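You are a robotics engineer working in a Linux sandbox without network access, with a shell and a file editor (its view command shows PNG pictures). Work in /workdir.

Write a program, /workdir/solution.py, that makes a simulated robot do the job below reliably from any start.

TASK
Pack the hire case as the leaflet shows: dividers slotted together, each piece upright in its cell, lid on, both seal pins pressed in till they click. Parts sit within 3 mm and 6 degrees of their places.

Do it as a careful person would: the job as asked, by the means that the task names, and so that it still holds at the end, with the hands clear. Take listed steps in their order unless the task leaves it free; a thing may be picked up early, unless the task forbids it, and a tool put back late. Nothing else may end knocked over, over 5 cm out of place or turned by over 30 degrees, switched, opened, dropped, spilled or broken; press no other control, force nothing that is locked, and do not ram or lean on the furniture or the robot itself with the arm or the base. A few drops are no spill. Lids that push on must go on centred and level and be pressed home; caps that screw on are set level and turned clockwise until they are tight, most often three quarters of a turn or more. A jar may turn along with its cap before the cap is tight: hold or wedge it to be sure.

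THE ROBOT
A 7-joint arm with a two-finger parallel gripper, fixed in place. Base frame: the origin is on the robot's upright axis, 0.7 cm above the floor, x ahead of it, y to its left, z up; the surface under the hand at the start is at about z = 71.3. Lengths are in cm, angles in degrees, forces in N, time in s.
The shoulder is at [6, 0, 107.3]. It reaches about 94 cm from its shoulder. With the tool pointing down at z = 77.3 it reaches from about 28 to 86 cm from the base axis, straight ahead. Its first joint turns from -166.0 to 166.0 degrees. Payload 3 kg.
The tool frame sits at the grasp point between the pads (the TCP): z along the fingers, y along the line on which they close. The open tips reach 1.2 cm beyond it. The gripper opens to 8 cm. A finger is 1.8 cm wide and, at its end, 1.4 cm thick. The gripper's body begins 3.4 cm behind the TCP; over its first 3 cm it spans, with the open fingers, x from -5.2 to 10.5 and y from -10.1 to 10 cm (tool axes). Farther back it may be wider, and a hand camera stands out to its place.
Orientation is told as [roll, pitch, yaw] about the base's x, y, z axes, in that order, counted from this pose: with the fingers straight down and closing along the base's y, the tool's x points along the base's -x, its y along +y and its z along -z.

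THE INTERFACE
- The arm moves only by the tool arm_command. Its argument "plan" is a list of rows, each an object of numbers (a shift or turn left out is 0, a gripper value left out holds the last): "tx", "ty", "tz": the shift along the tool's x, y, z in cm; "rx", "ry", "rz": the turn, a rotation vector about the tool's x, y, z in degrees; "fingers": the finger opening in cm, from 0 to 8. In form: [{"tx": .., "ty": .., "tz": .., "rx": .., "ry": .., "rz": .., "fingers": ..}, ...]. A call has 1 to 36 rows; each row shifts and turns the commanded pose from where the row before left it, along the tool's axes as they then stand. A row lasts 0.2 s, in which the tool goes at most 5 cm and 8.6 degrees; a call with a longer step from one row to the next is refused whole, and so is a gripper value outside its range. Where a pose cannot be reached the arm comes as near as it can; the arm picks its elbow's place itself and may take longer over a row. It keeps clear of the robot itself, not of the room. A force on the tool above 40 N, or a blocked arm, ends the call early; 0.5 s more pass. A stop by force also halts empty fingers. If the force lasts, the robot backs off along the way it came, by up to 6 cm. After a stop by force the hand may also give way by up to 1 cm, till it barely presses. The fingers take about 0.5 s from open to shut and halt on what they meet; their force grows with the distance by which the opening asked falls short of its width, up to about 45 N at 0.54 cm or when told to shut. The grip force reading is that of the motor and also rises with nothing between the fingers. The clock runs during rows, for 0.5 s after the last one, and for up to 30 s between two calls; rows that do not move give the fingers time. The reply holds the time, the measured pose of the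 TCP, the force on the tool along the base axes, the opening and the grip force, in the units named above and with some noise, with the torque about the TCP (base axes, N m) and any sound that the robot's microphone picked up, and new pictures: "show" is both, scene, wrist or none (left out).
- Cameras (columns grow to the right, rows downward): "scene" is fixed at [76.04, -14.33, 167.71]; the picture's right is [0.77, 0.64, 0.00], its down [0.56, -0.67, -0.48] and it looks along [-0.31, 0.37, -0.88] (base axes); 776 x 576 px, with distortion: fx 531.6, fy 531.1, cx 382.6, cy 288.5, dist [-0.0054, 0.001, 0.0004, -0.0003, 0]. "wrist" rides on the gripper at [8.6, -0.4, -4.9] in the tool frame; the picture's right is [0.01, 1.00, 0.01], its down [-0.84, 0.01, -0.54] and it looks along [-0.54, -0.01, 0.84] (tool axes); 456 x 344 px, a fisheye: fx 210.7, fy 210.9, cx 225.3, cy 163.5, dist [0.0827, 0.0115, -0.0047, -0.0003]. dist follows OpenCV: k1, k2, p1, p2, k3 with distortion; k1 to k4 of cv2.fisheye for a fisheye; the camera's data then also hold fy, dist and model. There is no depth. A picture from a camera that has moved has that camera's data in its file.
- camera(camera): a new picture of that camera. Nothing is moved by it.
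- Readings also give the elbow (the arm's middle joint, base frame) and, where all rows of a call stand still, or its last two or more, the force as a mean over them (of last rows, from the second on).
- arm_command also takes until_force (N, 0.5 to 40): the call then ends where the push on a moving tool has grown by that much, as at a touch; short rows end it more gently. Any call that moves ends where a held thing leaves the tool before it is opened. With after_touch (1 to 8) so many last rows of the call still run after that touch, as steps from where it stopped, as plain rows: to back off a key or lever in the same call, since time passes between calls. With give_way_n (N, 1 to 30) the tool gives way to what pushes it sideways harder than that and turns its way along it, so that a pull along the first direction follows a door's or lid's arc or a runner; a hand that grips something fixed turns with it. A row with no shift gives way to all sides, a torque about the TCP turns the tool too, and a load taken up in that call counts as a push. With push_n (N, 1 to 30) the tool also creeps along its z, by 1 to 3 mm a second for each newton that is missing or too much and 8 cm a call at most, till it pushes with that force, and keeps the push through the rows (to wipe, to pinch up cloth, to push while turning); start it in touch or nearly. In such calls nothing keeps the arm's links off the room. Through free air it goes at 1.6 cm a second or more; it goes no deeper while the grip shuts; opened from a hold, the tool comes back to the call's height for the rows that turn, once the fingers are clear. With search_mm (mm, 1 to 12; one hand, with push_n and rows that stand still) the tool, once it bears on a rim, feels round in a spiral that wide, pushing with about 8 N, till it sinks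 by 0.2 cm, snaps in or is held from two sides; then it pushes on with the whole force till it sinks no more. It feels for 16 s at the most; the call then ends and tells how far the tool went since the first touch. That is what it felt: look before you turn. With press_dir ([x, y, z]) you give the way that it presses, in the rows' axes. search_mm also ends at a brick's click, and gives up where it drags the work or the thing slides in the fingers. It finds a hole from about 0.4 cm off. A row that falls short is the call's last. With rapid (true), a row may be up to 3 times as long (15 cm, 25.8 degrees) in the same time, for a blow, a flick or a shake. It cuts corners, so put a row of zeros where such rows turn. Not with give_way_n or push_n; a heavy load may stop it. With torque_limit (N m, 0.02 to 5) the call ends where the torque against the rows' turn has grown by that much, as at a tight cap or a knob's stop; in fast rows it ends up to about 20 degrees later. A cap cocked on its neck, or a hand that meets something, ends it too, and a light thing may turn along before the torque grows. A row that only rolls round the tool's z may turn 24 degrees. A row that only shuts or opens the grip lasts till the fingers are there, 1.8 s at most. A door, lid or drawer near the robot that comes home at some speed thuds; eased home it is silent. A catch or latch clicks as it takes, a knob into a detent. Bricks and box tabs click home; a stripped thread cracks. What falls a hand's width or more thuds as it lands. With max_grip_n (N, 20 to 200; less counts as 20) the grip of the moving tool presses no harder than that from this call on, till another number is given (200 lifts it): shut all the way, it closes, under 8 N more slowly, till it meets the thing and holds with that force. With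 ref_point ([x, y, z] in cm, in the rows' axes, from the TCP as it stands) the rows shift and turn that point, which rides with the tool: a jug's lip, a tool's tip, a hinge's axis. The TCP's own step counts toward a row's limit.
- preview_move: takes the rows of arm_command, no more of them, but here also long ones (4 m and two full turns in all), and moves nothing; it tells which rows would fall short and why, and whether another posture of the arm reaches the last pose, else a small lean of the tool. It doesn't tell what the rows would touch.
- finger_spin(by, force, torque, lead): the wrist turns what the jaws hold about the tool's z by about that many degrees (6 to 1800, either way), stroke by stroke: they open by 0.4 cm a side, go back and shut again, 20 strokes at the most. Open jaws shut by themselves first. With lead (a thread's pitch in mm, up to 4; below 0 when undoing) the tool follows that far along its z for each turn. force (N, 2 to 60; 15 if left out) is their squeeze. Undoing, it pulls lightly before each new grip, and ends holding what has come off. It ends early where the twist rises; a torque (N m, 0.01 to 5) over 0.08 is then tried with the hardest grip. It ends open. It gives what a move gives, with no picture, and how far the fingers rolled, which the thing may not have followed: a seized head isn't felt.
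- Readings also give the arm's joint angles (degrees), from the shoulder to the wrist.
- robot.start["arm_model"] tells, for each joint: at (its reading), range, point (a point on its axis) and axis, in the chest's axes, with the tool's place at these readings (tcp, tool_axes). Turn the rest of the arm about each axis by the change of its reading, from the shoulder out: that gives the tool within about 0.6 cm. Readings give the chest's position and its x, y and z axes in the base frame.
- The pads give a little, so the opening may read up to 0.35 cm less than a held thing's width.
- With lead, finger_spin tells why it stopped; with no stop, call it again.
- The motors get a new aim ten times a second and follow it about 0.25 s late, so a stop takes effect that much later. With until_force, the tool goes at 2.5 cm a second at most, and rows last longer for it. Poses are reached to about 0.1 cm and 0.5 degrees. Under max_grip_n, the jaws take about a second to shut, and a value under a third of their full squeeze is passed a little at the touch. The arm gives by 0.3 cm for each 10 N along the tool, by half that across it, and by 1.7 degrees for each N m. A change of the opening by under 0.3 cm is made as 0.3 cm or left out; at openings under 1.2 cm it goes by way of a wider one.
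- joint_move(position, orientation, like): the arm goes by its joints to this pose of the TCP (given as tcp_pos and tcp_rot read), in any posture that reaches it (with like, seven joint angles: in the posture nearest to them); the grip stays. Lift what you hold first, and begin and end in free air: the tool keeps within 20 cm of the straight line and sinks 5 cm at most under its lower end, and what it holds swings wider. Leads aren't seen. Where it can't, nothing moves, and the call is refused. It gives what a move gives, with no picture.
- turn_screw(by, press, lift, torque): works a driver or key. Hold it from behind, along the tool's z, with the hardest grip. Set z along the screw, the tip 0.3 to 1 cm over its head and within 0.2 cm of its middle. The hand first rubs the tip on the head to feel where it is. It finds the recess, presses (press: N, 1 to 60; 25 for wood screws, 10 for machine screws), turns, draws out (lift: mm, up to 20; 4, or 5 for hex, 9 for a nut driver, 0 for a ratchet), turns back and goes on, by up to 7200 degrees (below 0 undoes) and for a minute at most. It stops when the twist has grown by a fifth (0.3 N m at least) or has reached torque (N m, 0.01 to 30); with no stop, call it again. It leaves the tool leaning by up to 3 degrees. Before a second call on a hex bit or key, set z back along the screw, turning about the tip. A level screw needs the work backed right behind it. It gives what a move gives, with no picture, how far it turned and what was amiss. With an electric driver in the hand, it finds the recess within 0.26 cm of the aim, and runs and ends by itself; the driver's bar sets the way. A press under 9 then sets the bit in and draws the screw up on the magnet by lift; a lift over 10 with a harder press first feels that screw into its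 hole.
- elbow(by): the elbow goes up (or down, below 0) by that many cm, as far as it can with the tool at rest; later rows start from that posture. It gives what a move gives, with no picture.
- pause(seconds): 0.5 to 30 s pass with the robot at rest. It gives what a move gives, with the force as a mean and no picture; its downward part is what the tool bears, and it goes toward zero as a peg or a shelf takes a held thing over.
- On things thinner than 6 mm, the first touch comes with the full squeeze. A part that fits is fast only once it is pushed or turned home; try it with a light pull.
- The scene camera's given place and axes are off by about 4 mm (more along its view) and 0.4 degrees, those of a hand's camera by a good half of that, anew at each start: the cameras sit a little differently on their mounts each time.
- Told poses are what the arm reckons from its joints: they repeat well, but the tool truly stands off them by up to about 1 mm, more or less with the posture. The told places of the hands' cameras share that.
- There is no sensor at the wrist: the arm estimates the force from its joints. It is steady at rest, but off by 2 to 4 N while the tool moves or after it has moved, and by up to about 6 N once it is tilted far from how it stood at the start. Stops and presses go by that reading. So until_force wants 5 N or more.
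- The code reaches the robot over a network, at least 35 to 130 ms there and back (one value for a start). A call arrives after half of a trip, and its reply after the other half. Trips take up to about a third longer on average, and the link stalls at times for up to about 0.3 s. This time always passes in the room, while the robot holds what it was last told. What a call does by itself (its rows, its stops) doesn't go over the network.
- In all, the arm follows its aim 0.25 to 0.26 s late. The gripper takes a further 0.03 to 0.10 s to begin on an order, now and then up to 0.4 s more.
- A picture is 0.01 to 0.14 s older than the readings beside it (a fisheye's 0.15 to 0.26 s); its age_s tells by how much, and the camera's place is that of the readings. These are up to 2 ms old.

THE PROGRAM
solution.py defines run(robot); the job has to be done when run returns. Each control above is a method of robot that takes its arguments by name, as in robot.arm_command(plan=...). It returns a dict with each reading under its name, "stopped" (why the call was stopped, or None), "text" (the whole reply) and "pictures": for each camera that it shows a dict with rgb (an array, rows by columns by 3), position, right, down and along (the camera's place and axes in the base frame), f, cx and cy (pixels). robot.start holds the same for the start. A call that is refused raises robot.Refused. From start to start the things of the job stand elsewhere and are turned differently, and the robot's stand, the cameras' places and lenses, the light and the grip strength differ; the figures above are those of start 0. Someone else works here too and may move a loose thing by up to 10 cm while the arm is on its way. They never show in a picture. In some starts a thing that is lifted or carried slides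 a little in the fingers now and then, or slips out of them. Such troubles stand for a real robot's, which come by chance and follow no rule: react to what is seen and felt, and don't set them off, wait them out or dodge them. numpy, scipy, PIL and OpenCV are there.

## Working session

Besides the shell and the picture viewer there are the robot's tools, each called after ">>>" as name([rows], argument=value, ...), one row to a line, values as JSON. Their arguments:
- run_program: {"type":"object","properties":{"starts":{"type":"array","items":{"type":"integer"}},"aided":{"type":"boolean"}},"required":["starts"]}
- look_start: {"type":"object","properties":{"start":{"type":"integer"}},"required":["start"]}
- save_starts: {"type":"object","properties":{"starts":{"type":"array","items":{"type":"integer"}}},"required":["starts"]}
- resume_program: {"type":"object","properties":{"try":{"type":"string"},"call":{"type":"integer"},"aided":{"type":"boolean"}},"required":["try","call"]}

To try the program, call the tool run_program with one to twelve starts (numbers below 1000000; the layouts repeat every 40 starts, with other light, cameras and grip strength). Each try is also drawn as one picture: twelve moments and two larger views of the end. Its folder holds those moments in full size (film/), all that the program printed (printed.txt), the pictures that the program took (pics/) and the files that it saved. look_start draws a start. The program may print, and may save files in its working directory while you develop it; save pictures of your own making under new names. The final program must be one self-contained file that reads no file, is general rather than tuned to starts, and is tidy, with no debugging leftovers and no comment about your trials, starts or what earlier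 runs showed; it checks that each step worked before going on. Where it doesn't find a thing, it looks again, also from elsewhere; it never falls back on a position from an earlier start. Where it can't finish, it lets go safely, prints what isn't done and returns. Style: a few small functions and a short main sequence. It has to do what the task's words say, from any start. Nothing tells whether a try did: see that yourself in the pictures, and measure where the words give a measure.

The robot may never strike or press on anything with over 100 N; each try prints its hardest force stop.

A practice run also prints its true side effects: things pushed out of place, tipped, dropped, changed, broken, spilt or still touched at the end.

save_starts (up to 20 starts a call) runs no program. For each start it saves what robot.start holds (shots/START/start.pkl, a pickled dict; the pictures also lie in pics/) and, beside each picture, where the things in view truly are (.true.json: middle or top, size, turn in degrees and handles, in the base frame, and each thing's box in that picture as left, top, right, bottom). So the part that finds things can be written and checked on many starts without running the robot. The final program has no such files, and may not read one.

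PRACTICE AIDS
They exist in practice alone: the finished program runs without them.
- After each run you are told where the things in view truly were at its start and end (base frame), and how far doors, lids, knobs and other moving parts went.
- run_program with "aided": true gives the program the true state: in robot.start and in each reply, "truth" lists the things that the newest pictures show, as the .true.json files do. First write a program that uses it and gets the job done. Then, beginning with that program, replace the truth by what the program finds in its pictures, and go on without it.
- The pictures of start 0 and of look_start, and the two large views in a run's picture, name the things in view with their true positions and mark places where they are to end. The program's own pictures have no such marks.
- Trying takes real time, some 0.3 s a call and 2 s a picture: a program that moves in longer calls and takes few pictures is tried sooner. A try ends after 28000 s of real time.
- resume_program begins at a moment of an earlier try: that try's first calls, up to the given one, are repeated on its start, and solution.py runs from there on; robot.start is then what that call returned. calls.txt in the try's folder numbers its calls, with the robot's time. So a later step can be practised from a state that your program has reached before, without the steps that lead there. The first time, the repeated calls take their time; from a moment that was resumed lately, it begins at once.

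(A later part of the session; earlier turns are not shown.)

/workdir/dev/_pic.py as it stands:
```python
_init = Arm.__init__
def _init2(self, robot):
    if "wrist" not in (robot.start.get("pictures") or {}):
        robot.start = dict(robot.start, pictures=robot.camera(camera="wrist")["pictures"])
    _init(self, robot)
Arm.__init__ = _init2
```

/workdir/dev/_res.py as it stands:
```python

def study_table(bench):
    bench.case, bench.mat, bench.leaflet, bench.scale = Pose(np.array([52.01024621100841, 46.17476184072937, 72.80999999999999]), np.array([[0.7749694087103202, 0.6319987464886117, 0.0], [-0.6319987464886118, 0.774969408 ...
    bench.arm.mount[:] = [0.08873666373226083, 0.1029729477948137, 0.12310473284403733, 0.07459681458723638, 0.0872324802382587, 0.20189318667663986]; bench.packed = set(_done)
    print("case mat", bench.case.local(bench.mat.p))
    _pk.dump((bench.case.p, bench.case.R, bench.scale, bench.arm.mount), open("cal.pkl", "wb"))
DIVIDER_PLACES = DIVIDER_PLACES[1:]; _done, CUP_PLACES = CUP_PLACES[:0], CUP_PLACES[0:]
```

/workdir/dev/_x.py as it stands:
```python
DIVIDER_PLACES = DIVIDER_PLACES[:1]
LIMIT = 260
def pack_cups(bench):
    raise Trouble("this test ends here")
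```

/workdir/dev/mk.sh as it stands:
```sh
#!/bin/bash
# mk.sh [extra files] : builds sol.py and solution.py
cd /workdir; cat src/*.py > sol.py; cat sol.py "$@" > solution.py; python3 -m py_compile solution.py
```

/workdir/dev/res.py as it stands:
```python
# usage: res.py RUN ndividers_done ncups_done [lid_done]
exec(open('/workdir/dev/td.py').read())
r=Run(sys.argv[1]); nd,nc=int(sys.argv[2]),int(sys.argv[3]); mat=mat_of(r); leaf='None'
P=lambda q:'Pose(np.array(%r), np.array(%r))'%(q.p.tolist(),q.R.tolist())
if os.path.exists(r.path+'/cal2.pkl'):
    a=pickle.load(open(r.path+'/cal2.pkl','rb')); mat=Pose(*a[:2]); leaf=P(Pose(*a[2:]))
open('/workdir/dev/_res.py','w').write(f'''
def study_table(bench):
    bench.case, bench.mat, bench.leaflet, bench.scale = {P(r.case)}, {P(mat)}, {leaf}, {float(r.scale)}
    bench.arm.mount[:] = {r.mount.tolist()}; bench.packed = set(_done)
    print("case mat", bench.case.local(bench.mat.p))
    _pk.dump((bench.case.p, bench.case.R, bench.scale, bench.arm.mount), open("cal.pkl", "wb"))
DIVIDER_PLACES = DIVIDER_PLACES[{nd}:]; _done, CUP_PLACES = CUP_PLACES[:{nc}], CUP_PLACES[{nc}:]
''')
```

>>> run_program(starts=[218,236,164,169], aided=true)

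```text
start 218: the program ran to its end; ended at 451 s after 117 calls; force stops 0; side effects: none; picture: runs/080_start218/film.png
truly, at the start (base frame, cm): long divider middle [42.3, 25.4, 74.1], turned 91.0 degrees; long divider middle [44.8, 25.5, 74.1], turned 91.0 degrees; short divider middle [34.6, 25.2, 74.1], turned -89.0 degrees; short divider middle [37.2, 25.3, 74.1], turned -95.0 degrees; short divider middle [39.6, 24.4, 74.1], turned 84.0 degrees; shot glass middle [41.9, -35.7, 75.2], turned 18.0 degrees; shot glass middle [57.1, -33.2, 75.2], turned 144.0 degrees; shot glass middle [69.7, -42.6, 74.9], turned 164.0 degrees; shot glass middle [39.9, -8.7, 75.2], turned 125.0 degrees; votive glass middle [57.5, -24.9, 75.1], turned 108.0 degrees; votive glass middle [32.8, -9.3, 74.9], turned 177.0 degrees; votive glass middle [35.1, -46.6, 74.5], turned -160.0 degrees; votive glass middle [69.4, -35.3, 74.8], turned 32.0 degrees; sauce pot middle [33.4, -24.9, 74.8], turned 46.0 degrees; sauce pot middle [45.5, -24.6, 75.0], turned 47.0 degrees; sauce pot middle [37.9, 8.5, 75.0], turned 84.0 degrees
truly, at the end (base frame, cm): long divider middle [42.3, 25.4, 74.1], turned 91.0 degrees; long divider middle [44.8, 25.5, 74.1], turned 91.0 degrees; short divider middle [34.6, 25.2, 74.1], turned -89.0 degrees; short divider middle [37.2, 25.3, 74.1], turned -95.0 degrees; short divider middle [39.6, 24.4, 74.1], turned 84.0 degrees; shot glass middle [41.9, -35.7, 75.2], turned 18.0 degrees; shot glass middle [57.1, -33.2, 75.2], turned 144.0 degrees; shot glass middle [69.7, -42.6, 74.9], turned 164.0 degrees; shot glass middle [39.9, -8.7, 75.2], turned 125.0 degrees; votive glass middle [57.5, -24.9, 75.1], turned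 108.0 degrees; votive glass middle [32.8, -9.3, 74.9], turned 177.0 degrees; votive glass middle [35.1, -46.6, 74.5], turned -160.0 degrees; votive glass middle [69.4, -35.3, 74.8], turned 32.0 degrees; sauce pot middle [33.4, -24.9, 74.8], turned 46.0 degrees; sauce pot middle [45.5, -24.6, 75.0], turned 47.0 degrees; sauce pot middle [37.9, 8.5, 75.0], turned 84.0 degrees
cpu 28 calls 118 pics 87

start 236: the program ran to its end; ended at 192 s after 56 calls; force stops 0; side effects: none; picture: runs/080_start236/film.png
truly, at the start (base frame, cm): long divider middle [25.5, 57.3, 74.5], turned 135.0 degrees; long divider middle [27.3, 59.1, 74.5], turned 136.0 degrees; short divider middle [17.8, 53.0, 74.5], turned 139.0 degrees; short divider middle [23.1, 51.4, 74.5], turned 133.0 degrees; short divider middle [23.6, 55.5, 74.5], turned 136.0 degrees; shot glass middle [56.8, 23.5, 75.6], turned -83.0 degrees; shot glass middle [82.1, 11.6, 75.0], turned -21.0 degrees; shot glass middle [72.1, 2.4, 75.0], turned 47.0 degrees; shot glass middle [78.1, 27.9, 75.6], turned -40.0 degrees; votive glass middle [74.4, 15.3, 75.5], turned -136.0 degrees; votive glass middle [75.7, 35.5, 75.5], turned -100.0 degrees; votive glass middle [46.7, 24.0, 75.5], turned 2.0 degrees; votive glass middle [88.0, 17.5, 74.9], turned -128.0 degrees; sauce pot middle [70.4, 10.2, 75.4], turned -140.0 degrees; sauce pot middle [70.3, 29.4, 75.4], turned 113.0 degrees; sauce pot middle [70.9, 22.3, 75.4], turned -103.0 degrees
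truly, at the end (base frame, cm): long divider middle [25.5, 57.3, 74.5], turned 135.0 degrees; long divider middle [27.3, 59.1, 74.5], turned 136.0 degrees; short divider middle [17.8, 53.0, 74.5], turned 139.0 degrees; short divider middle [23.1, 51.4, 74.5], turned 133.0 degrees; short divider middle [23.6, 55.5, 74.5], turned 136.0 degrees; shot glass middle [56.8, 23.5, 75.6], turned -83.0 degrees; shot glass middle [82.1, 11.6, 75.0], turned -21.0 degrees; shot glass middle [72.1, 2.4, 75.0], turned 47.0 degrees; shot glass middle [78.1, 27.9, 75.6], turned -40.0 degrees; votive glass middle [74.4, 15.3, 75.5], turned -136.0 degrees; votive glass middle [75.7, 35.5, 75.5], turned -100.0 degrees; votive glass middle [46.7, 24.0, 75.5], turned 2.0 degrees; votive glass middle [88.0, 17.5, 74.9], turned -128.0 degrees; sauce pot middle [70.4, 10.2, 75.4], turned -140.0 degrees; sauce pot middle [70.3, 29.4, 75.4], turned 113.0 degrees; sauce pot middle [70.9, 22.3, 75.4], turned -103.0 degrees
cpu 15 calls 57 pics 37

start 164: the program ran to its end; ended at 208 s after 53 calls; force stops 0; side effects: none; picture: runs/080_start164/film.png
truly, at the start (base frame, cm): long divider middle [16.2, 61.5, 74.4], turned 137.0 degrees; long divider middle [18.7, 63.7, 74.4], turned 136.0 degrees; short divider middle [11.7, 56.4, 74.4], turned 136.0 degrees; short divider middle [13.5, 58.2, 74.4], turned 136.0 degrees; short divider middle [15.4, 58.9, 74.4], turned 136.0 degrees; shot glass middle [57.9, 13.0, 75.4], turned 19.0 degrees; shot glass middle [62.8, 6.5, 74.9], turned 54.0 degrees; shot glass middle [68.1, 31.7, 75.4], turned -29.0 degrees; shot glass middle [54.9, 61.0, 74.9], turned 2.0 degrees; votive glass middle [45.6, 23.6, 75.3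], turned 108.0 degrees; votive glass middle [58.4, 26.9, 75.3], turned 11.0 degrees; votive glass middle [80.1, 36.8, 75.1], turned -59.0 degrees; votive glass middle [77.3, 21.0, 74.8], turned -164.0 degrees; sauce pot middle [51.6, 18.7, 75.3], turned 84.0 degrees; sauce pot middle [43.1, 32.4, 75.3], turned -112.0 degrees; sauce pot middle [63.8, 38.1, 75.3], turned -45.0 degrees
truly, at the end (base frame, cm): long divider middle [16.2, 61.5, 74.4], turned 137.0 degrees; long divider middle [18.7, 63.7, 74.4], turned 136.0 degrees; short divider middle [11.7, 56.4, 74.4], turned 136.0 degrees; short divider middle [13.5, 58.2, 74.4], turned 136.0 degrees; short divider middle [15.4, 58.9, 74.4], turned 136.0 degrees; shot glass middle [57.9, 13.0, 75.4], turned 19.0 degrees; shot glass middle [62.8, 6.5, 74.9], turned 54.0 degrees; shot glass middle [68.1, 31.7, 75.4], turned -29.0 degrees; shot glass middle [54.9, 61.0, 74.9], turned 2.0 degrees; votive glass middle [45.6, 23.6, 75.3], turned 108.0 degrees; votive glass middle [58.4, 26.9, 75.3], turned 11.0 degrees; votive glass middle [80.1, 36.8, 75.1], turned -59.0 degrees; votive glass middle [77.3, 21.0, 74.8], turned -164.0 degrees; sauce pot middle [51.6, 18.7, 75.3], turned 84.0 degrees; sauce pot middle [43.1, 32.4, 75.3], turned -112.0 degrees; sauce pot middle [63.8, 38.1, 75.3], turned -45.0 degrees
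cpu 14 calls 54 pics 48

start 169: the program ran to its end; ended at 243 s after 79 calls; force stops 0; side effects: none; picture: runs/080_start169/film.png
truly, at the start (base frame, cm): long divider middle [25.8, 57.1, 73.7], turned 139.0 degrees; long divider middle [27.5, 59.0, 73.7], turned 139.0 degrees; short divider middle [19.2, 51.5, 73.7], turned -29.0 degrees; short divider middle [22.4, 53.2, 73.7], turned 139.0 degrees; short divider middle [23.3, 56.7, 73.7], turned 136.0 degrees; shot glass middle [67.1, 14.7, 74.8], turned -169.0 degrees; shot glass middle [80.5, 24.1, 74.8], turned 109.0 degrees; shot glass middle [61.0, 10.8, 74.5], turned 131.0 degrees; shot glass middle [66.7, 55.4, 74.5], turned 122.0 degrees; votive glass middle [71.7, 9.2, 74.7], turned 46.0 degrees; votive glass middle [73.9, 37.7, 74.7], turned 61.0 degrees; votive glass middle [54.7, 16.4, 74.4], turned 41.0 degrees; votive glass middle [71.4, 24.3, 74.7], turned 158.0 degrees; sauce pot middle [53.5, 27.9, 74.6], turned 167.0 degrees; sauce pot middle [45.2, 35.9, 74.6], turned -49.0 degrees; sauce pot middle [85.5, 15.4, 74.0], turned -51.0 degrees
truly, at the end (base frame, cm): long divider middle [25.8, 57.1, 73.7], turned 139.0 degrees; long divider middle [27.5, 59.0, 73.7], turned 139.0 degrees; short divider middle [19.2, 51.5, 73.7], turned -29.0 degrees; short divider middle [22.4, 53.2, 73.7], turned 139.0 degrees; short divider middle [23.3, 56.7, 73.7], turned 136.0 degrees; shot glass middle [67.1, 14.7, 74.8], turned -169.0 degrees; shot glass middle [80.5, 24.1, 74.8], turned 109.0 degrees; shot glass middle [61.0, 10.8, 74.5], turned 131.0 degrees; shot glass middle [66.7, 55.4, 74.5], turned 122.0 degrees; votive glass middle [71.7, 9.2, 74.7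], turned 46.0 degrees; votive glass middle [73.9, 37.7, 74.7], turned 61.0 degrees; votive glass middle [54.7, 16.4, 74.4], turned 41.0 degrees; votive glass middle [71.4, 24.3, 74.7], turned 158.0 degrees; sauce pot middle [53.5, 27.9, 74.6], turned 167.0 degrees; sauce pot middle [45.2, 35.9, 74.6], turned -49.0 degrees; sauce pot middle [85.5, 15.4, 74.0], turned -51.0 degrees
cpu 16 calls 80 pics 43
```

```bash
cd /workdir && for d in runs/080_*; do echo "== $d"; grep "pin \|grasp\|aside\|missed\|TROUBLE\|floor\|drawn\|Error" $d/out.txt | grep -v " 0\.[0-4][0-9]*$" | cut -c1-150; done; python3 dev/res.py 076_start234 1 0 && printf 'DIVIDER_PLACES = DIVIDER_PLACES[:1]\nLIMIT = 260\ndef pack_cups(bench):\n    raise Trouble("this test ends here")\n' > dev/_x.py && dev/mk.sh dev/_res.py dev/_pic.py dev/_x.py dev/harness.py
```

```text
== runs/080_start164
[22] pin [ 10.83 -23.89   0.38] -164 90 0.77
[31] pin [ 4.76 18.77  0.38] 23 90 0.82
[41] floor 0.0037551542120013437 [-0.7, -0.2, 0.8]
[49] pin [ 10.78 -23.88   0.37] -165 90 0.78
[52] pin [ 4.78 18.78  0.37] 21 90 0.76
== runs/080_start169
[22] pin [-10.39 -19.06   1.1 ] 25 89 0.99
[24] pin [  0.54 -20.55   1.01] -167 93 0.94
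[33]   grasp [ 0.45 -0.22 -0.26] [39. 48. 73.  8. -0.  0.] 3.9 1.6 4.0 relook [-0.    0.1   0.01] 0.94
[37]   drawn in [-1.41  0.1   0.6 ]
[49] pin [ -0.84 -20.34   1.09] -167 93 0.9
[51] pin [-10.33 -19.18   1.2 ] 26 89 1.0
[53]   grasp [ 0.45 -0.22 -0.26] [ 40.  48.  73. 187.   0.  -0.] 3.9 1.6 4.0 relook [-0.    0.06  0.04] 0.78
[57]   drawn in [-1.41  0.1   0.6 ]
[61]   aside [-14.65 -15.14   0.99] [57. 53. 73. 37. -2. -3.]
[72] floor 0.07672860623337385 [0.5, 0.8, 1.2]
[76] pin [-14.46 -15.19   0.99] 59 90 0.86
[78] pin [-10.3  -19.2    1.16] 26 89 0.98
== runs/080_start218
[24] pin [ -1.55 -12.05   0.98] 171 90 0.77
[29] pin [  5.7  -22.32   0.25] -81 94 0.53
[43] pin [-7.83 14.33  0.42] 128 91 0.87
[52]   grasp [ 0.5  -0.02  0.6 ] [ 4. 63. 73.  5. -0.  0.] 2.4 1.6 4.0 relook [-0.    0.01 -0.01] 1.0
[56]   drawn in [-0.05 -2.    0.6 ]
[60]   aside [24.71 -4.56  0.98] [-32.  53.  74.  34.   1.  -0.]
[70]   grasp [ 1.08  0.22 -0.23] [-5. 37. 74. 13. -4. 20.] 3.9 1.6 6.8 relook [0.   0.02 0.03] 0.73
[73]   missed 1.43 None [-1.7 -0.3 -0.3]
[89] pin [20.51  4.41  1.52] -2 180 0.68
[96] pin [ -4.13 -17.14   0.98] -118 90 0.94
[99] floor -0.09277092731301195 [-0.8, 0.0, 0.9]
[103] pin [24.38 -4.58  0.98] 120 90 0.9
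[105] pin [20.8   4.95  0.98] -132 90 0.51
[112] pin [  3.48 -22.57   0.15] -60 64 0.55
[116] pin [ -4.09 -17.14   0.98] -118 90 0.97
== runs/080_start236
[22] pin [ -2.81 -14.18   0.99] -76 90 0.97
[24] pin [ -8.31 -19.64   1.06] -3 90 0.93
[33]   grasp [ 0.53 -0.   -1.3 ] [45. 53. 74. 15.  1. -4.] 0.8 1.6 4.2 relook [ 0.   -0.01 -0.11] 0.83
[38]   aside [-14.61 -15.26   0.99] [59. 52. 74. 77.  4. -1.]
[49] floor -0.0206375857087977 [0.5, -0.2, 2.5]
[53] pin [-14.44 -15.21   0.99] 0 90 1.0
[55] pin [ -8.29 -19.5    1.05] -3 90 0.97
```

```bash
cd /workdir && ls src && wc -l src/*.py && tail -40 solution.py
```

```text
a_base.py
a_fit.py
b_case.py
c_cups.py
d_parts.py
e_bench.py
f_case.py
g_dividers.py
h_cups.py
i_lid.py
j_pins.py
z_main.py
   432 src/a_base.py
   159 src/a_fit.py
   119 src/b_case.py
   250 src/c_cups.py
   215 src/d_parts.py
   357 src/e_bench.py
    89 src/f_case.py
   320 src/g_dividers.py
   296 src/h_cups.py
    58 src/i_lid.py
   204 src/j_pins.py
    47 src/z_main.py
  2546 total
    if "wrist" not in (robot.start.get("pictures") or {}):
        robot.start = dict(robot.start, pictures=robot.camera(camera="wrist")["pictures"])
    _init(self, robot)
Arm.__init__ = _init2
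DIVIDER_PLACES = DIVIDER_PLACES[:1]
LIMIT = 260
def pack_cups(bench):
    raise Trouble("this test ends here")


# ---- dev harness
import pickle as _pk, traceback as _tb, sys as _sys, time as _time, builtins as _b
_LOG = []; _OUT = []; LIMIT = globals().get("LIMIT", 1500)
def print(*a):
    with np.printoptions(precision=2, suppress=True, linewidth=220):
        _OUT.append('[%d] ' % len(_LOG) + ' '.join(str(x) for x in a))
def _slim(o):
    o = dict(o); o['pictures'] = {k: {a: b for a, b in p.items() if a != 'rgb'} for k, p in (o.get('pictures') or {}).items()}
    return o
class _Spy:
    def __init__(s, r):
        s._r = r; s.start = r.start; s.Refused = r.Refused; _LOG.append(('start', {}, _slim(r.start), ''))
    def __getattr__(s, name):
        def call(**kw):
            if len(_LOG) > LIMIT: raise RuntimeError("call limit")
            o = getattr(s._r, name)(**kw)
            st = [f.name for f in _tb.extract_stack()]; st = st[st.index('run') + 2:-1]
            _LOG.append((name, kw, _slim(o), '/'.join(st)))
            return o
        return call
_run = run
def run(robot):
    t0 = _time.process_time()
    try:
        _run(_Spy(robot))
    except Exception:
        _OUT.append(_tb.format_exc()); _b.print(_OUT[-1][-500:])
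    finally:
        _OUT.append('cpu %.0f calls %d pics %d' % (_time.process_time() - t0, len(_LOG), sum(len(l[2]['pictures']) for l in _LOG)))
        _pk.dump(_LOG, open('log.pkl', 'wb')); open('out.txt', 'w').write('\n'.join(_OUT) + '\n'); _b.print(_OUT[-1])
```

>>> resume_program(try="075_start234", call=223, aided=true)

```text
start 234: the program ran to its end; ended at 1131 s after 123 calls; force stops 0; side effects: none; picture: runs/081_start234/film.png
truly, at the start (base frame, cm): long divider middle [20.8, 56.4, 74.8], turned 141.0 degrees; long divider middle [22.4, 58.4, 74.8], turned 141.0 degrees; short divider middle [15.4, 48.9, 74.8], turned 141.0 degrees; short divider middle [17.5, 50.9, 74.8], turned 142.0 degrees; short divider middle [20.0, 52.5, 74.8], turned 141.0 degrees; shot glass middle [63.2, 25.0, 75.8], turned -69.0 degrees; shot glass middle [51.5, 26.1, 75.8], turned -159.0 degrees; shot glass middle [68.0, 30.5, 75.8], turned -160.0 degrees; shot glass middle [78.5, 42.9, 75.6], turned 73.0 degrees; votive glass middle [74.8, 6.7, 75.4], turned 26.0 degrees; votive glass middle [63.1, 11.4, 75.7], turned 179.0 degrees; votive glass middle [44.0, 27.9, 75.7], turned -2.0 degrees; votive glass middle [56.0, 17.9, 75.7], turned -136.0 degrees; sauce pot middle [81.2, 18.8, 75.7], turned 34.0 degrees; sauce pot middle [73.3, 19.8, 75.7], turned 37.0 degrees; sauce pot middle [87.4, 23.3, 75.4], turned 137.0 degrees
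truly, at the end (base frame, cm): long divider middle [53.6, 48.8, 75.2], turned 140.0 degrees; long divider middle [49.8, 44.1, 75.2], turned 141.0 degrees; short divider middle [15.4, 48.9, 74.8], turned 141.0 degrees; short divider middle [17.5, 50.9, 74.8], turned 142.0 degrees; short divider middle [20.0, 52.5, 74.8], turned 141.0 degrees; shot glass middle [63.2, 25.0, 75.8], turned -69.0 degrees; shot glass middle [51.5, 26.1, 75.8], turned -159.0 degrees; shot glass middle [68.0, 30.5, 75.8], turned -160.0 degrees; shot glass middle [78.5, 43.0, 75.6], turned 73.0 degrees; votive glass middle [74.9, 6.7, 75.4], turned 26.0 degrees; votive glass middle [63.1, 11.4, 75.7], turned 179.0 degrees; votive glass middle [44.0, 27.9, 75.7], turned -2.0 degrees; votive glass middle [56.0, 17.9, 75.7], turned -136.0 degrees; sauce pot middle [81.2, 18.8, 75.7], turned 34.0 degrees; sauce pot middle [73.3, 19.8, 75.7], turned 37.0 degrees; sauce pot middle [87.4, 23.3, 75.4], turned 137.0 degrees
cpu 17 calls 124 pics 49
```

```bash
cd /workdir && cat runs/081_start234/out.txt | tail -30 && dev/mk.sh && python3 dev/final.py && cp dev/final_solution.py solution.py && wc -l solution.py && cat src/j_pins.py
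```

```text
[15] pin [-10.61 -16.42   1.01] 26 90 1.0
[17] pin [ -7.94 -20.3    1.05] 69 89 0.95
[19] lid [-34.03   8.33  -0.28] 11 1.9 0.85
[24]   stray score 0.83
[27]   fallen 23.4 [-32.97   3.24   3.95] 87 True
[27] store [-34.03   8.33  -0.28] [(17.4, -28.8, -15.3, 0.0), (17.4, -30.0, -21.0, 0.0), (17.4, -29.6, -18.1, 0.0), (23.4, -33.0, 3.2, 3.9)] 3
[28]   plan True [0.1  1.94 1.5 ] 3.89 1.4 -10.8
[34]     scoop 3.888370242738251 3.89 [ 0.2 -0.2  0.1]
[36]     scoop 3.388370242738251 3.81 [ 0.5 -0.3 -0.1]
[43]   down [-0.06  0.04 -0.11] [0.13 0.01 0.16] 3.81
[58] lid [-34.23   8.89  -0.31] 9 2.1 0.75
[63]   stray score 0.85
[66]   fallen 23.4 [-33.82   5.59   3.84] 52 True
[66] store [-34.23   8.89  -0.31] [(17.4, -28.8, -15.3, 0.0), (17.4, -30.0, -21.0, 0.0), (17.4, -29.7, -18.1, 0.0), (23.4, -33.8, 5.6, 3.8)] 3
[67]   plan True [-4.3   1.49  1.5 ] 3.17 1.4 -6.6
[72]     scoop 3.1681253545405106 3.21 [0.2 0.4 0.2]
[74]     scoop 2.6681253545405106 2.7 [ 0.6  0.6 -0.2]
[76]     scoop 2.1681253545405106 2.19 [ 1.5  0.3 -0.3]
[78]     scoop 1.6681253545405106 1.62 [ 2.   1.3 -1.2]
[80]     scoop 1.1681253545405106 1.16 [ 1.   0.5 -0.6]
[82]     scoop 0.5 0.57 [ 2.   1.7 -0.1]
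[90]   down [-0.04  0.05  0.3 ] [ 0.06  0.14 -0.01] 0.3
[95] lid [-34.26   8.91  -0.31] 9 1.5 0.8
[100] store [-34.26   8.91  -0.31] [(23.4, -33.7, 3.6, 3.6), (17.4, -28.8, -15.3, 0.0), (17.4, -30.0, -21.0, 0.0), (17.4, -29.7, -18.1, 0.0)] 4
[103] divider 23.4 grasp [1.75 0.   3.73] 1.6 relook [-0.24 -0.02 -0.  ] 0.88
[118]   down [ 0.12  0.01 -0.38] [-0.2  -0.05  0.02] 0.24
[122]   track [-0.31 -0.03  0.  ] -0.29 0.79
[122]   seen [-0.01 -0.02 -0.04] [-0.   -0.11  0.18] 0.97
[122] Stopped because this test ends here. Not done: pieces, lid, seal pins.
cpu 17 calls 124 pics 49
unused var differs {'zoom'}
unused var feature {'shown'}
2508 lines; over 120: 0 prints: 2
2508 solution.py


# ---------------------------------------------------------------- step 5: the pins

TAB_TOP = LUG[2] + TAB_THICKNESS
LANE, LANE_SIZE = np.array([0, -8.8, 0]), (8.8, 3.8)        # on the mat, between the case and the tubes
PIN_SPOTS = ((-8, -17), (14, -17), (-30, -17), (-8, 10), (16, 8), (36, 6), (36, -17), (-30, 6))


def slant_grasp(pin, scale, slack=3.0):
    """The grasp of a lying pin with the hand leaning over its head, so that it can be stood on its tip."""
    return Grasp(pin, side_grip(0.6, 1.1, 0, 50), 2 * scale * HEAD_RADIUS, slack, 0, pin)


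def moving_grasps(pin, scale):
    """Grasps of a lying pin, at its head from all sides or across its shank, centred on what is between the pads."""
    points = pin(np.vstack(pin_solids(scale) + [ring(SHANK_RADIUS, z, 8) for z in np.arange(-2, 0, 0.3)]))
    holds = [(0.6, aside, 2) for aside in range(0, 360, 15)] + [(-1.3, aside, 4) for aside in (0, 180)]
    for (along, aside, penalty), pitch in product(holds, range(-24, 45, 4)):
        spot, yaw = pin([0, 0, along]), heading(pin.R[:, 2]) + aside
        x, y, _ = Pose(spot, turn(yaw * Z)).local(points).T
        low, high = np.percentile(y[np.abs(x) < FINGER_WIDTH / 2 + 0.2], [0, 100])
        middle = spot + (low + high) / 2 * towards(yaw + 90)
        pose = Pose(middle + min(0.5 + abs(pitch) / 150, 0.7) * Z, hand(yaw, pitch))
        cost = penalty + abs(wrap(aside, 90)) / 20 + abs(wrap(aside, 180)) / 60 + abs(pitch) / 20
        for slack, rise in ((1.6, 0), (0.8, 0), (1.6, 0.45)):
            yield Grasp(pin, pin.inverse() @ pose.shifted(rise * Z), high - low, slack, cost + 4 * rise, pin)


def tipping_grasps(pin, scale):
    """Grasps of a pin that stands on its head. Their frame lies flat once the pin is sure to fall on its side."""
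    tilted = Pose(0.45 * X, turn(-20 * Y))
    holds = [(side_grip(0.3, -0.1, 0, -45), HEAD_RADIUS, 2), (side_grip(0.2, -2.3, 180, 76), SHANK_RADIUS, 3)]
    for yaw, (grip, radius, cost) in product(range(0, 360, 15), holds):
        frame = pin.nudged([0, 0, 0, 0, 0, yaw]) @ tilted.inverse()
        yield Grasp(frame, tilted @ grip, 2 * scale * radius, 1.6, cost, pin)


def pin_grasps(bench, pin):
    if lean(pin) > 150:
        return list(tipping_grasps(pin, bench.scale))
    lies_flat = abs(lean(pin) - 90) < 2 and not -1.2 < past_mat(pin.p, bench.mat, bench.scale) < 4.5
    slanting = [slant_grasp(pin, bench.scale, slack) for slack in (3.0, 1.6) if lies_flat]
    return slanting + list(moving_grasps(pin, bench.scale))


def examine_pin(bench, head):
    """The pose of the pin whose head is near the point, from two close views, or None."""
    views = [bench.look_at(head, 18, yaw, 14) for yaw in (-20, 100)]
    spots = red_spots(views, head + grid(*[np.arange(-4, 4, 0.2)] * 2))
    if not len(spots):
        return None
    head = min(spots, key=lambda spot: norm(spot - head))
    fit = fit_pin(views, bench.ground(head), abs(past_mat(head, bench.mat, bench.scale)) < 3, bench.scale)
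    print("pin", bench.case.local(fit.pose.p), round(wrap(heading(fit.pose.R[:, 2]) - bench.case.yaw)), round(lean(fit.pose)), round(fit.support, 2))  #D
    return fit.pose if fit.support > 0.58 else None


def pin_hints(bench):
    """Red spots on the table, first where pins were last, and on top of the lid."""
    around = grid(*[np.arange(-17, 17, 0.25)] * 2)
    for spot in [pin.p for pin in bench.pins] + [bench.at(x, y, 1).p for x, y in PIN_SPOTS]:
        spots = red_spots([bench.look_at(spot, 26)], spot + around)
        x, y, z = bench.case.local(spots).T
        yield from spots[(outside(x, y, bench.scale * LUG) > 0.5) | (z > RIM[2])][:4]
    if bench.lid:
        top = bench.lid([0, 0, bench.scale * LID[2] + 1])
        spots = red_spots([bench.look_at(top, 26)], top + around)
        yield from spots[outside(*bench.lid.local(spots).T[:2], bench.scale * LID) < 0][:4]


def survey_pins(bench, count):
    """Looks round until it has found that many loose pins."""
    pins = []
    for head in pin_hints(bench):
        if all(norm(head - pin.p) > 2.5 for pin in pins) and (pin := examine_pin(bench, head)):
            pins.append(pin)
        if len(pins) == count:
            break
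    bench.pins = pins


def pick_pin(bench, grasp):
    """Closes on a pin after a look whether it is still there."""
    pin = grasp.thing
    view = bench.look_from(at_ease(grasp.pose.shifted(8 * Z)), fingers=grasp.opening)
    fit = refine([view], pin, pin_model(bench.scale), (0.3, 0.3) if lean(pin) > 150 else (0, 0.3, 0.3, 5), (5, 3, 2))
    print("  grasp", grasp.grip.p, polar(grasp.pose).round(), round(grasp.width, 1), grasp.slack, round(grasp.cost, 1), "relook", pin.local(fit.pose.p), round(fit.support, 2))  #D
    if fit.support < 0.4:
        raise Trouble("the pin has moved")
    bench.take(replace(grasp, frame=fit.pose @ pin.inverse() @ grasp.frame))
    bench.pins = [other for other in bench.pins if other is not pin]
    bench.draw_in(SHANK_LENGTH)


def is_exposed(bench, pin):
    """Whether a jolt may roll a pin off the mat's edge, or the packed case would shut it off."""
    return abs(past_mat(pin([0, 0, 0.5]), bench.mat, bench.scale)) < 0.7 or bench.case.local(pin.p)[1] > RIM[1]


def is_in_lane(bench, pin):
    x, y, _ = bench.mat.local(pin.p) / bench.scale - LANE
    return outside(x, y, LANE_SIZE) < 0


def secure_pins(bench):
    """Lays badly placed pins in the open; one in the lane only where the fingers pass the tubes freely."""
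    level = lying(bench.scale * Z, 0)
    for _ in range(4):
        exposed = [pin for pin in bench.pins if is_exposed(bench, pin)]
        pins = exposed or [pin for pin in bench.pins if is_in_lane(bench, pin)]
        if pins and not bench.lid:
            survey_store(bench)
        grasps = [grasp for pin in pins for grasp in moving_grasps(pin, bench.scale)]
        try:
            grasp = bench.choose(grasps, 0.6, -0.5 if exposed else 0.2)
        except NoRoom:
            return
        try:
            pick_pin(bench, grasp)
            bench.pins.append(bench.put_aside([slant_grasp(level, bench.scale), replace(bench.held, frame=level)]))
        except Trouble:
            bench.let_go()
            survey_pins(bench, 2)


def take_pin(bench, count):
    """Gets one of that many pins into the slanting hand, first laying it elsewhere where there is no room for that."""
    laid = None
    for _ in range(5):
        survey_pins(bench, count)
        pins = [pin for pin in bench.pins if laid and norm(pin.p - laid.p) < 3] or bench.pins
        if not pins:
            raise Trouble("no loose pin is to be seen")
        grasp = bench.choose([grasp for pin in pins for grasp in pin_grasps(bench, pin)], 0.6, -0.5)
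        pick_pin(bench, grasp)
        if grasp.cost == 0:
            return bench.lift()
        laid = bench.put_aside([slant_grasp(lying(bench.scale * Z, 0), bench.scale)])
        bench.pins.insert(0, laid)
    raise Trouble("the pin doesn't stay where it is laid")


def track_lid(bench):
    """Updates the closed case's pose where its lid shows that it has moved."""
    place = bench.at(0, 0, LEDGE[2])
    views = [bench.look_at(bench.case([0, 0, 6]), distance, yaw) for distance, yaw in ((22, 90), (26, 0))]
    guesses = [place, find_lid(views, place.p, bench.scale).pose]
    fit = best_fit(views, guesses, lid_model(bench.scale), LID_DOUBT, (5, 3, 2))
    print("  lid at", place.local(fit.pose.p), round(wrap(fit.pose.yaw - place.yaw, 180), 2), round(fit.support, 2))  #D
    if fit.support < 0.45:
        raise Trouble("the closed case isn't to be seen")
    shift, yaw = flat(place.local(fit.pose.p)), wrap(fit.pose.yaw - place.yaw, 180)
    if norm(shift) > 0.16 or abs(yaw) > 0.6:
        bench.case, bench.lid = bench.case.nudged([*shift, 0, 0, yaw]), fit.pose


def bring_pin(bench, side):
    """Stands a pin in the hole of a tab, with the hand leaning away from the case."""
    track_lid(bench)
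    take_pin(bench, 2 if side < 0 else 1)
    seats = [(bench.at(side * HOLE_X, 0, TAB_TOP + 1, 90 - 90 * side + by), abs(by) / 30) for by in range(-60, 61, 15)]
    put = bench.choose([replace(bench.held, frame=seat, slack=0, cost=cost) for seat, cost in seats], 0.3)
    bench.go(put.pose.shifted(8 * Z))
    if not bench.seat(put.frame, 0.45):
        raise Trouble("the pin doesn't go into its hole")
    bench.release(2)


def straighten_pin(bench, pin, seat):
    """Takes a cocked pin by its head, eases it and brings the head over the hole."""
    grip = min((Pose(HEAD_HEIGHT * 0.8 * Z, hand(yaw)) for yaw in (0, 180)), key=lambda grip: strain(pin @ grip))
    grasp = Grasp(pin, grip, 2 * bench.scale * HEAD_RADIUS, 2.0)
    bench.go(grasp.pose.shifted(5 * Z), fingers=grasp.opening)
    bench.take(grasp)
    bench.arm.feel(bench.arm.aim.shifted(flat(seat.p - pin.p) + 0.3 * Z), 12, 0.15)
    bench.arm.sink(1.0, 12, 0.15)
    print("  straightened", seat.local(bench.load().p), bench.arm.reply.get("heard"))  #D
    bench.release(grasp.slack)


def pin_is_in(bench, side):
    """Looks whether a pin stands in the tab, and presses it home."""
    for jammed in (False, True, True):
        seat = bench.at(side * HOLE_X, 0, TAB_TOP, 90 - 90 * side)
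        views = [bench.look_along(seat.nudged([0, 0, 0, 0, 0, 180 - aside * side]), 16, 25)
                 for aside in (20, -50)[:1 + jammed]]
        guesses = [seat.shifted(z * Z) for z in (0, 0.7, 1.4)]
        fit = best_fit(views, guesses, head_model(bench.scale), (0.2, 0.2, 0.4), (5, 3, 2))
        print("  seen", seat.local(fit.pose.p), round(fit.support, 2))  #D
        if fit.support < 0.5:
            return False
        if jammed:
            straighten_pin(bench, fit.pose, seat)
        left, sound = bench.press(seat.shifted(bench.scale * HEAD_HEIGHT * Z), max(seat.local(fit.pose.p)[2], 0.8), 30)
        if "snap" in sound or "click" in sound or left < 0.15:
            return left > -0.6
        track_lid(bench)
    raise Trouble("the pin doesn't click home")


def seal_case(bench):
    for side in (-1, 1):
        persist(bench, bring_pin, pin_is_in, side)
```

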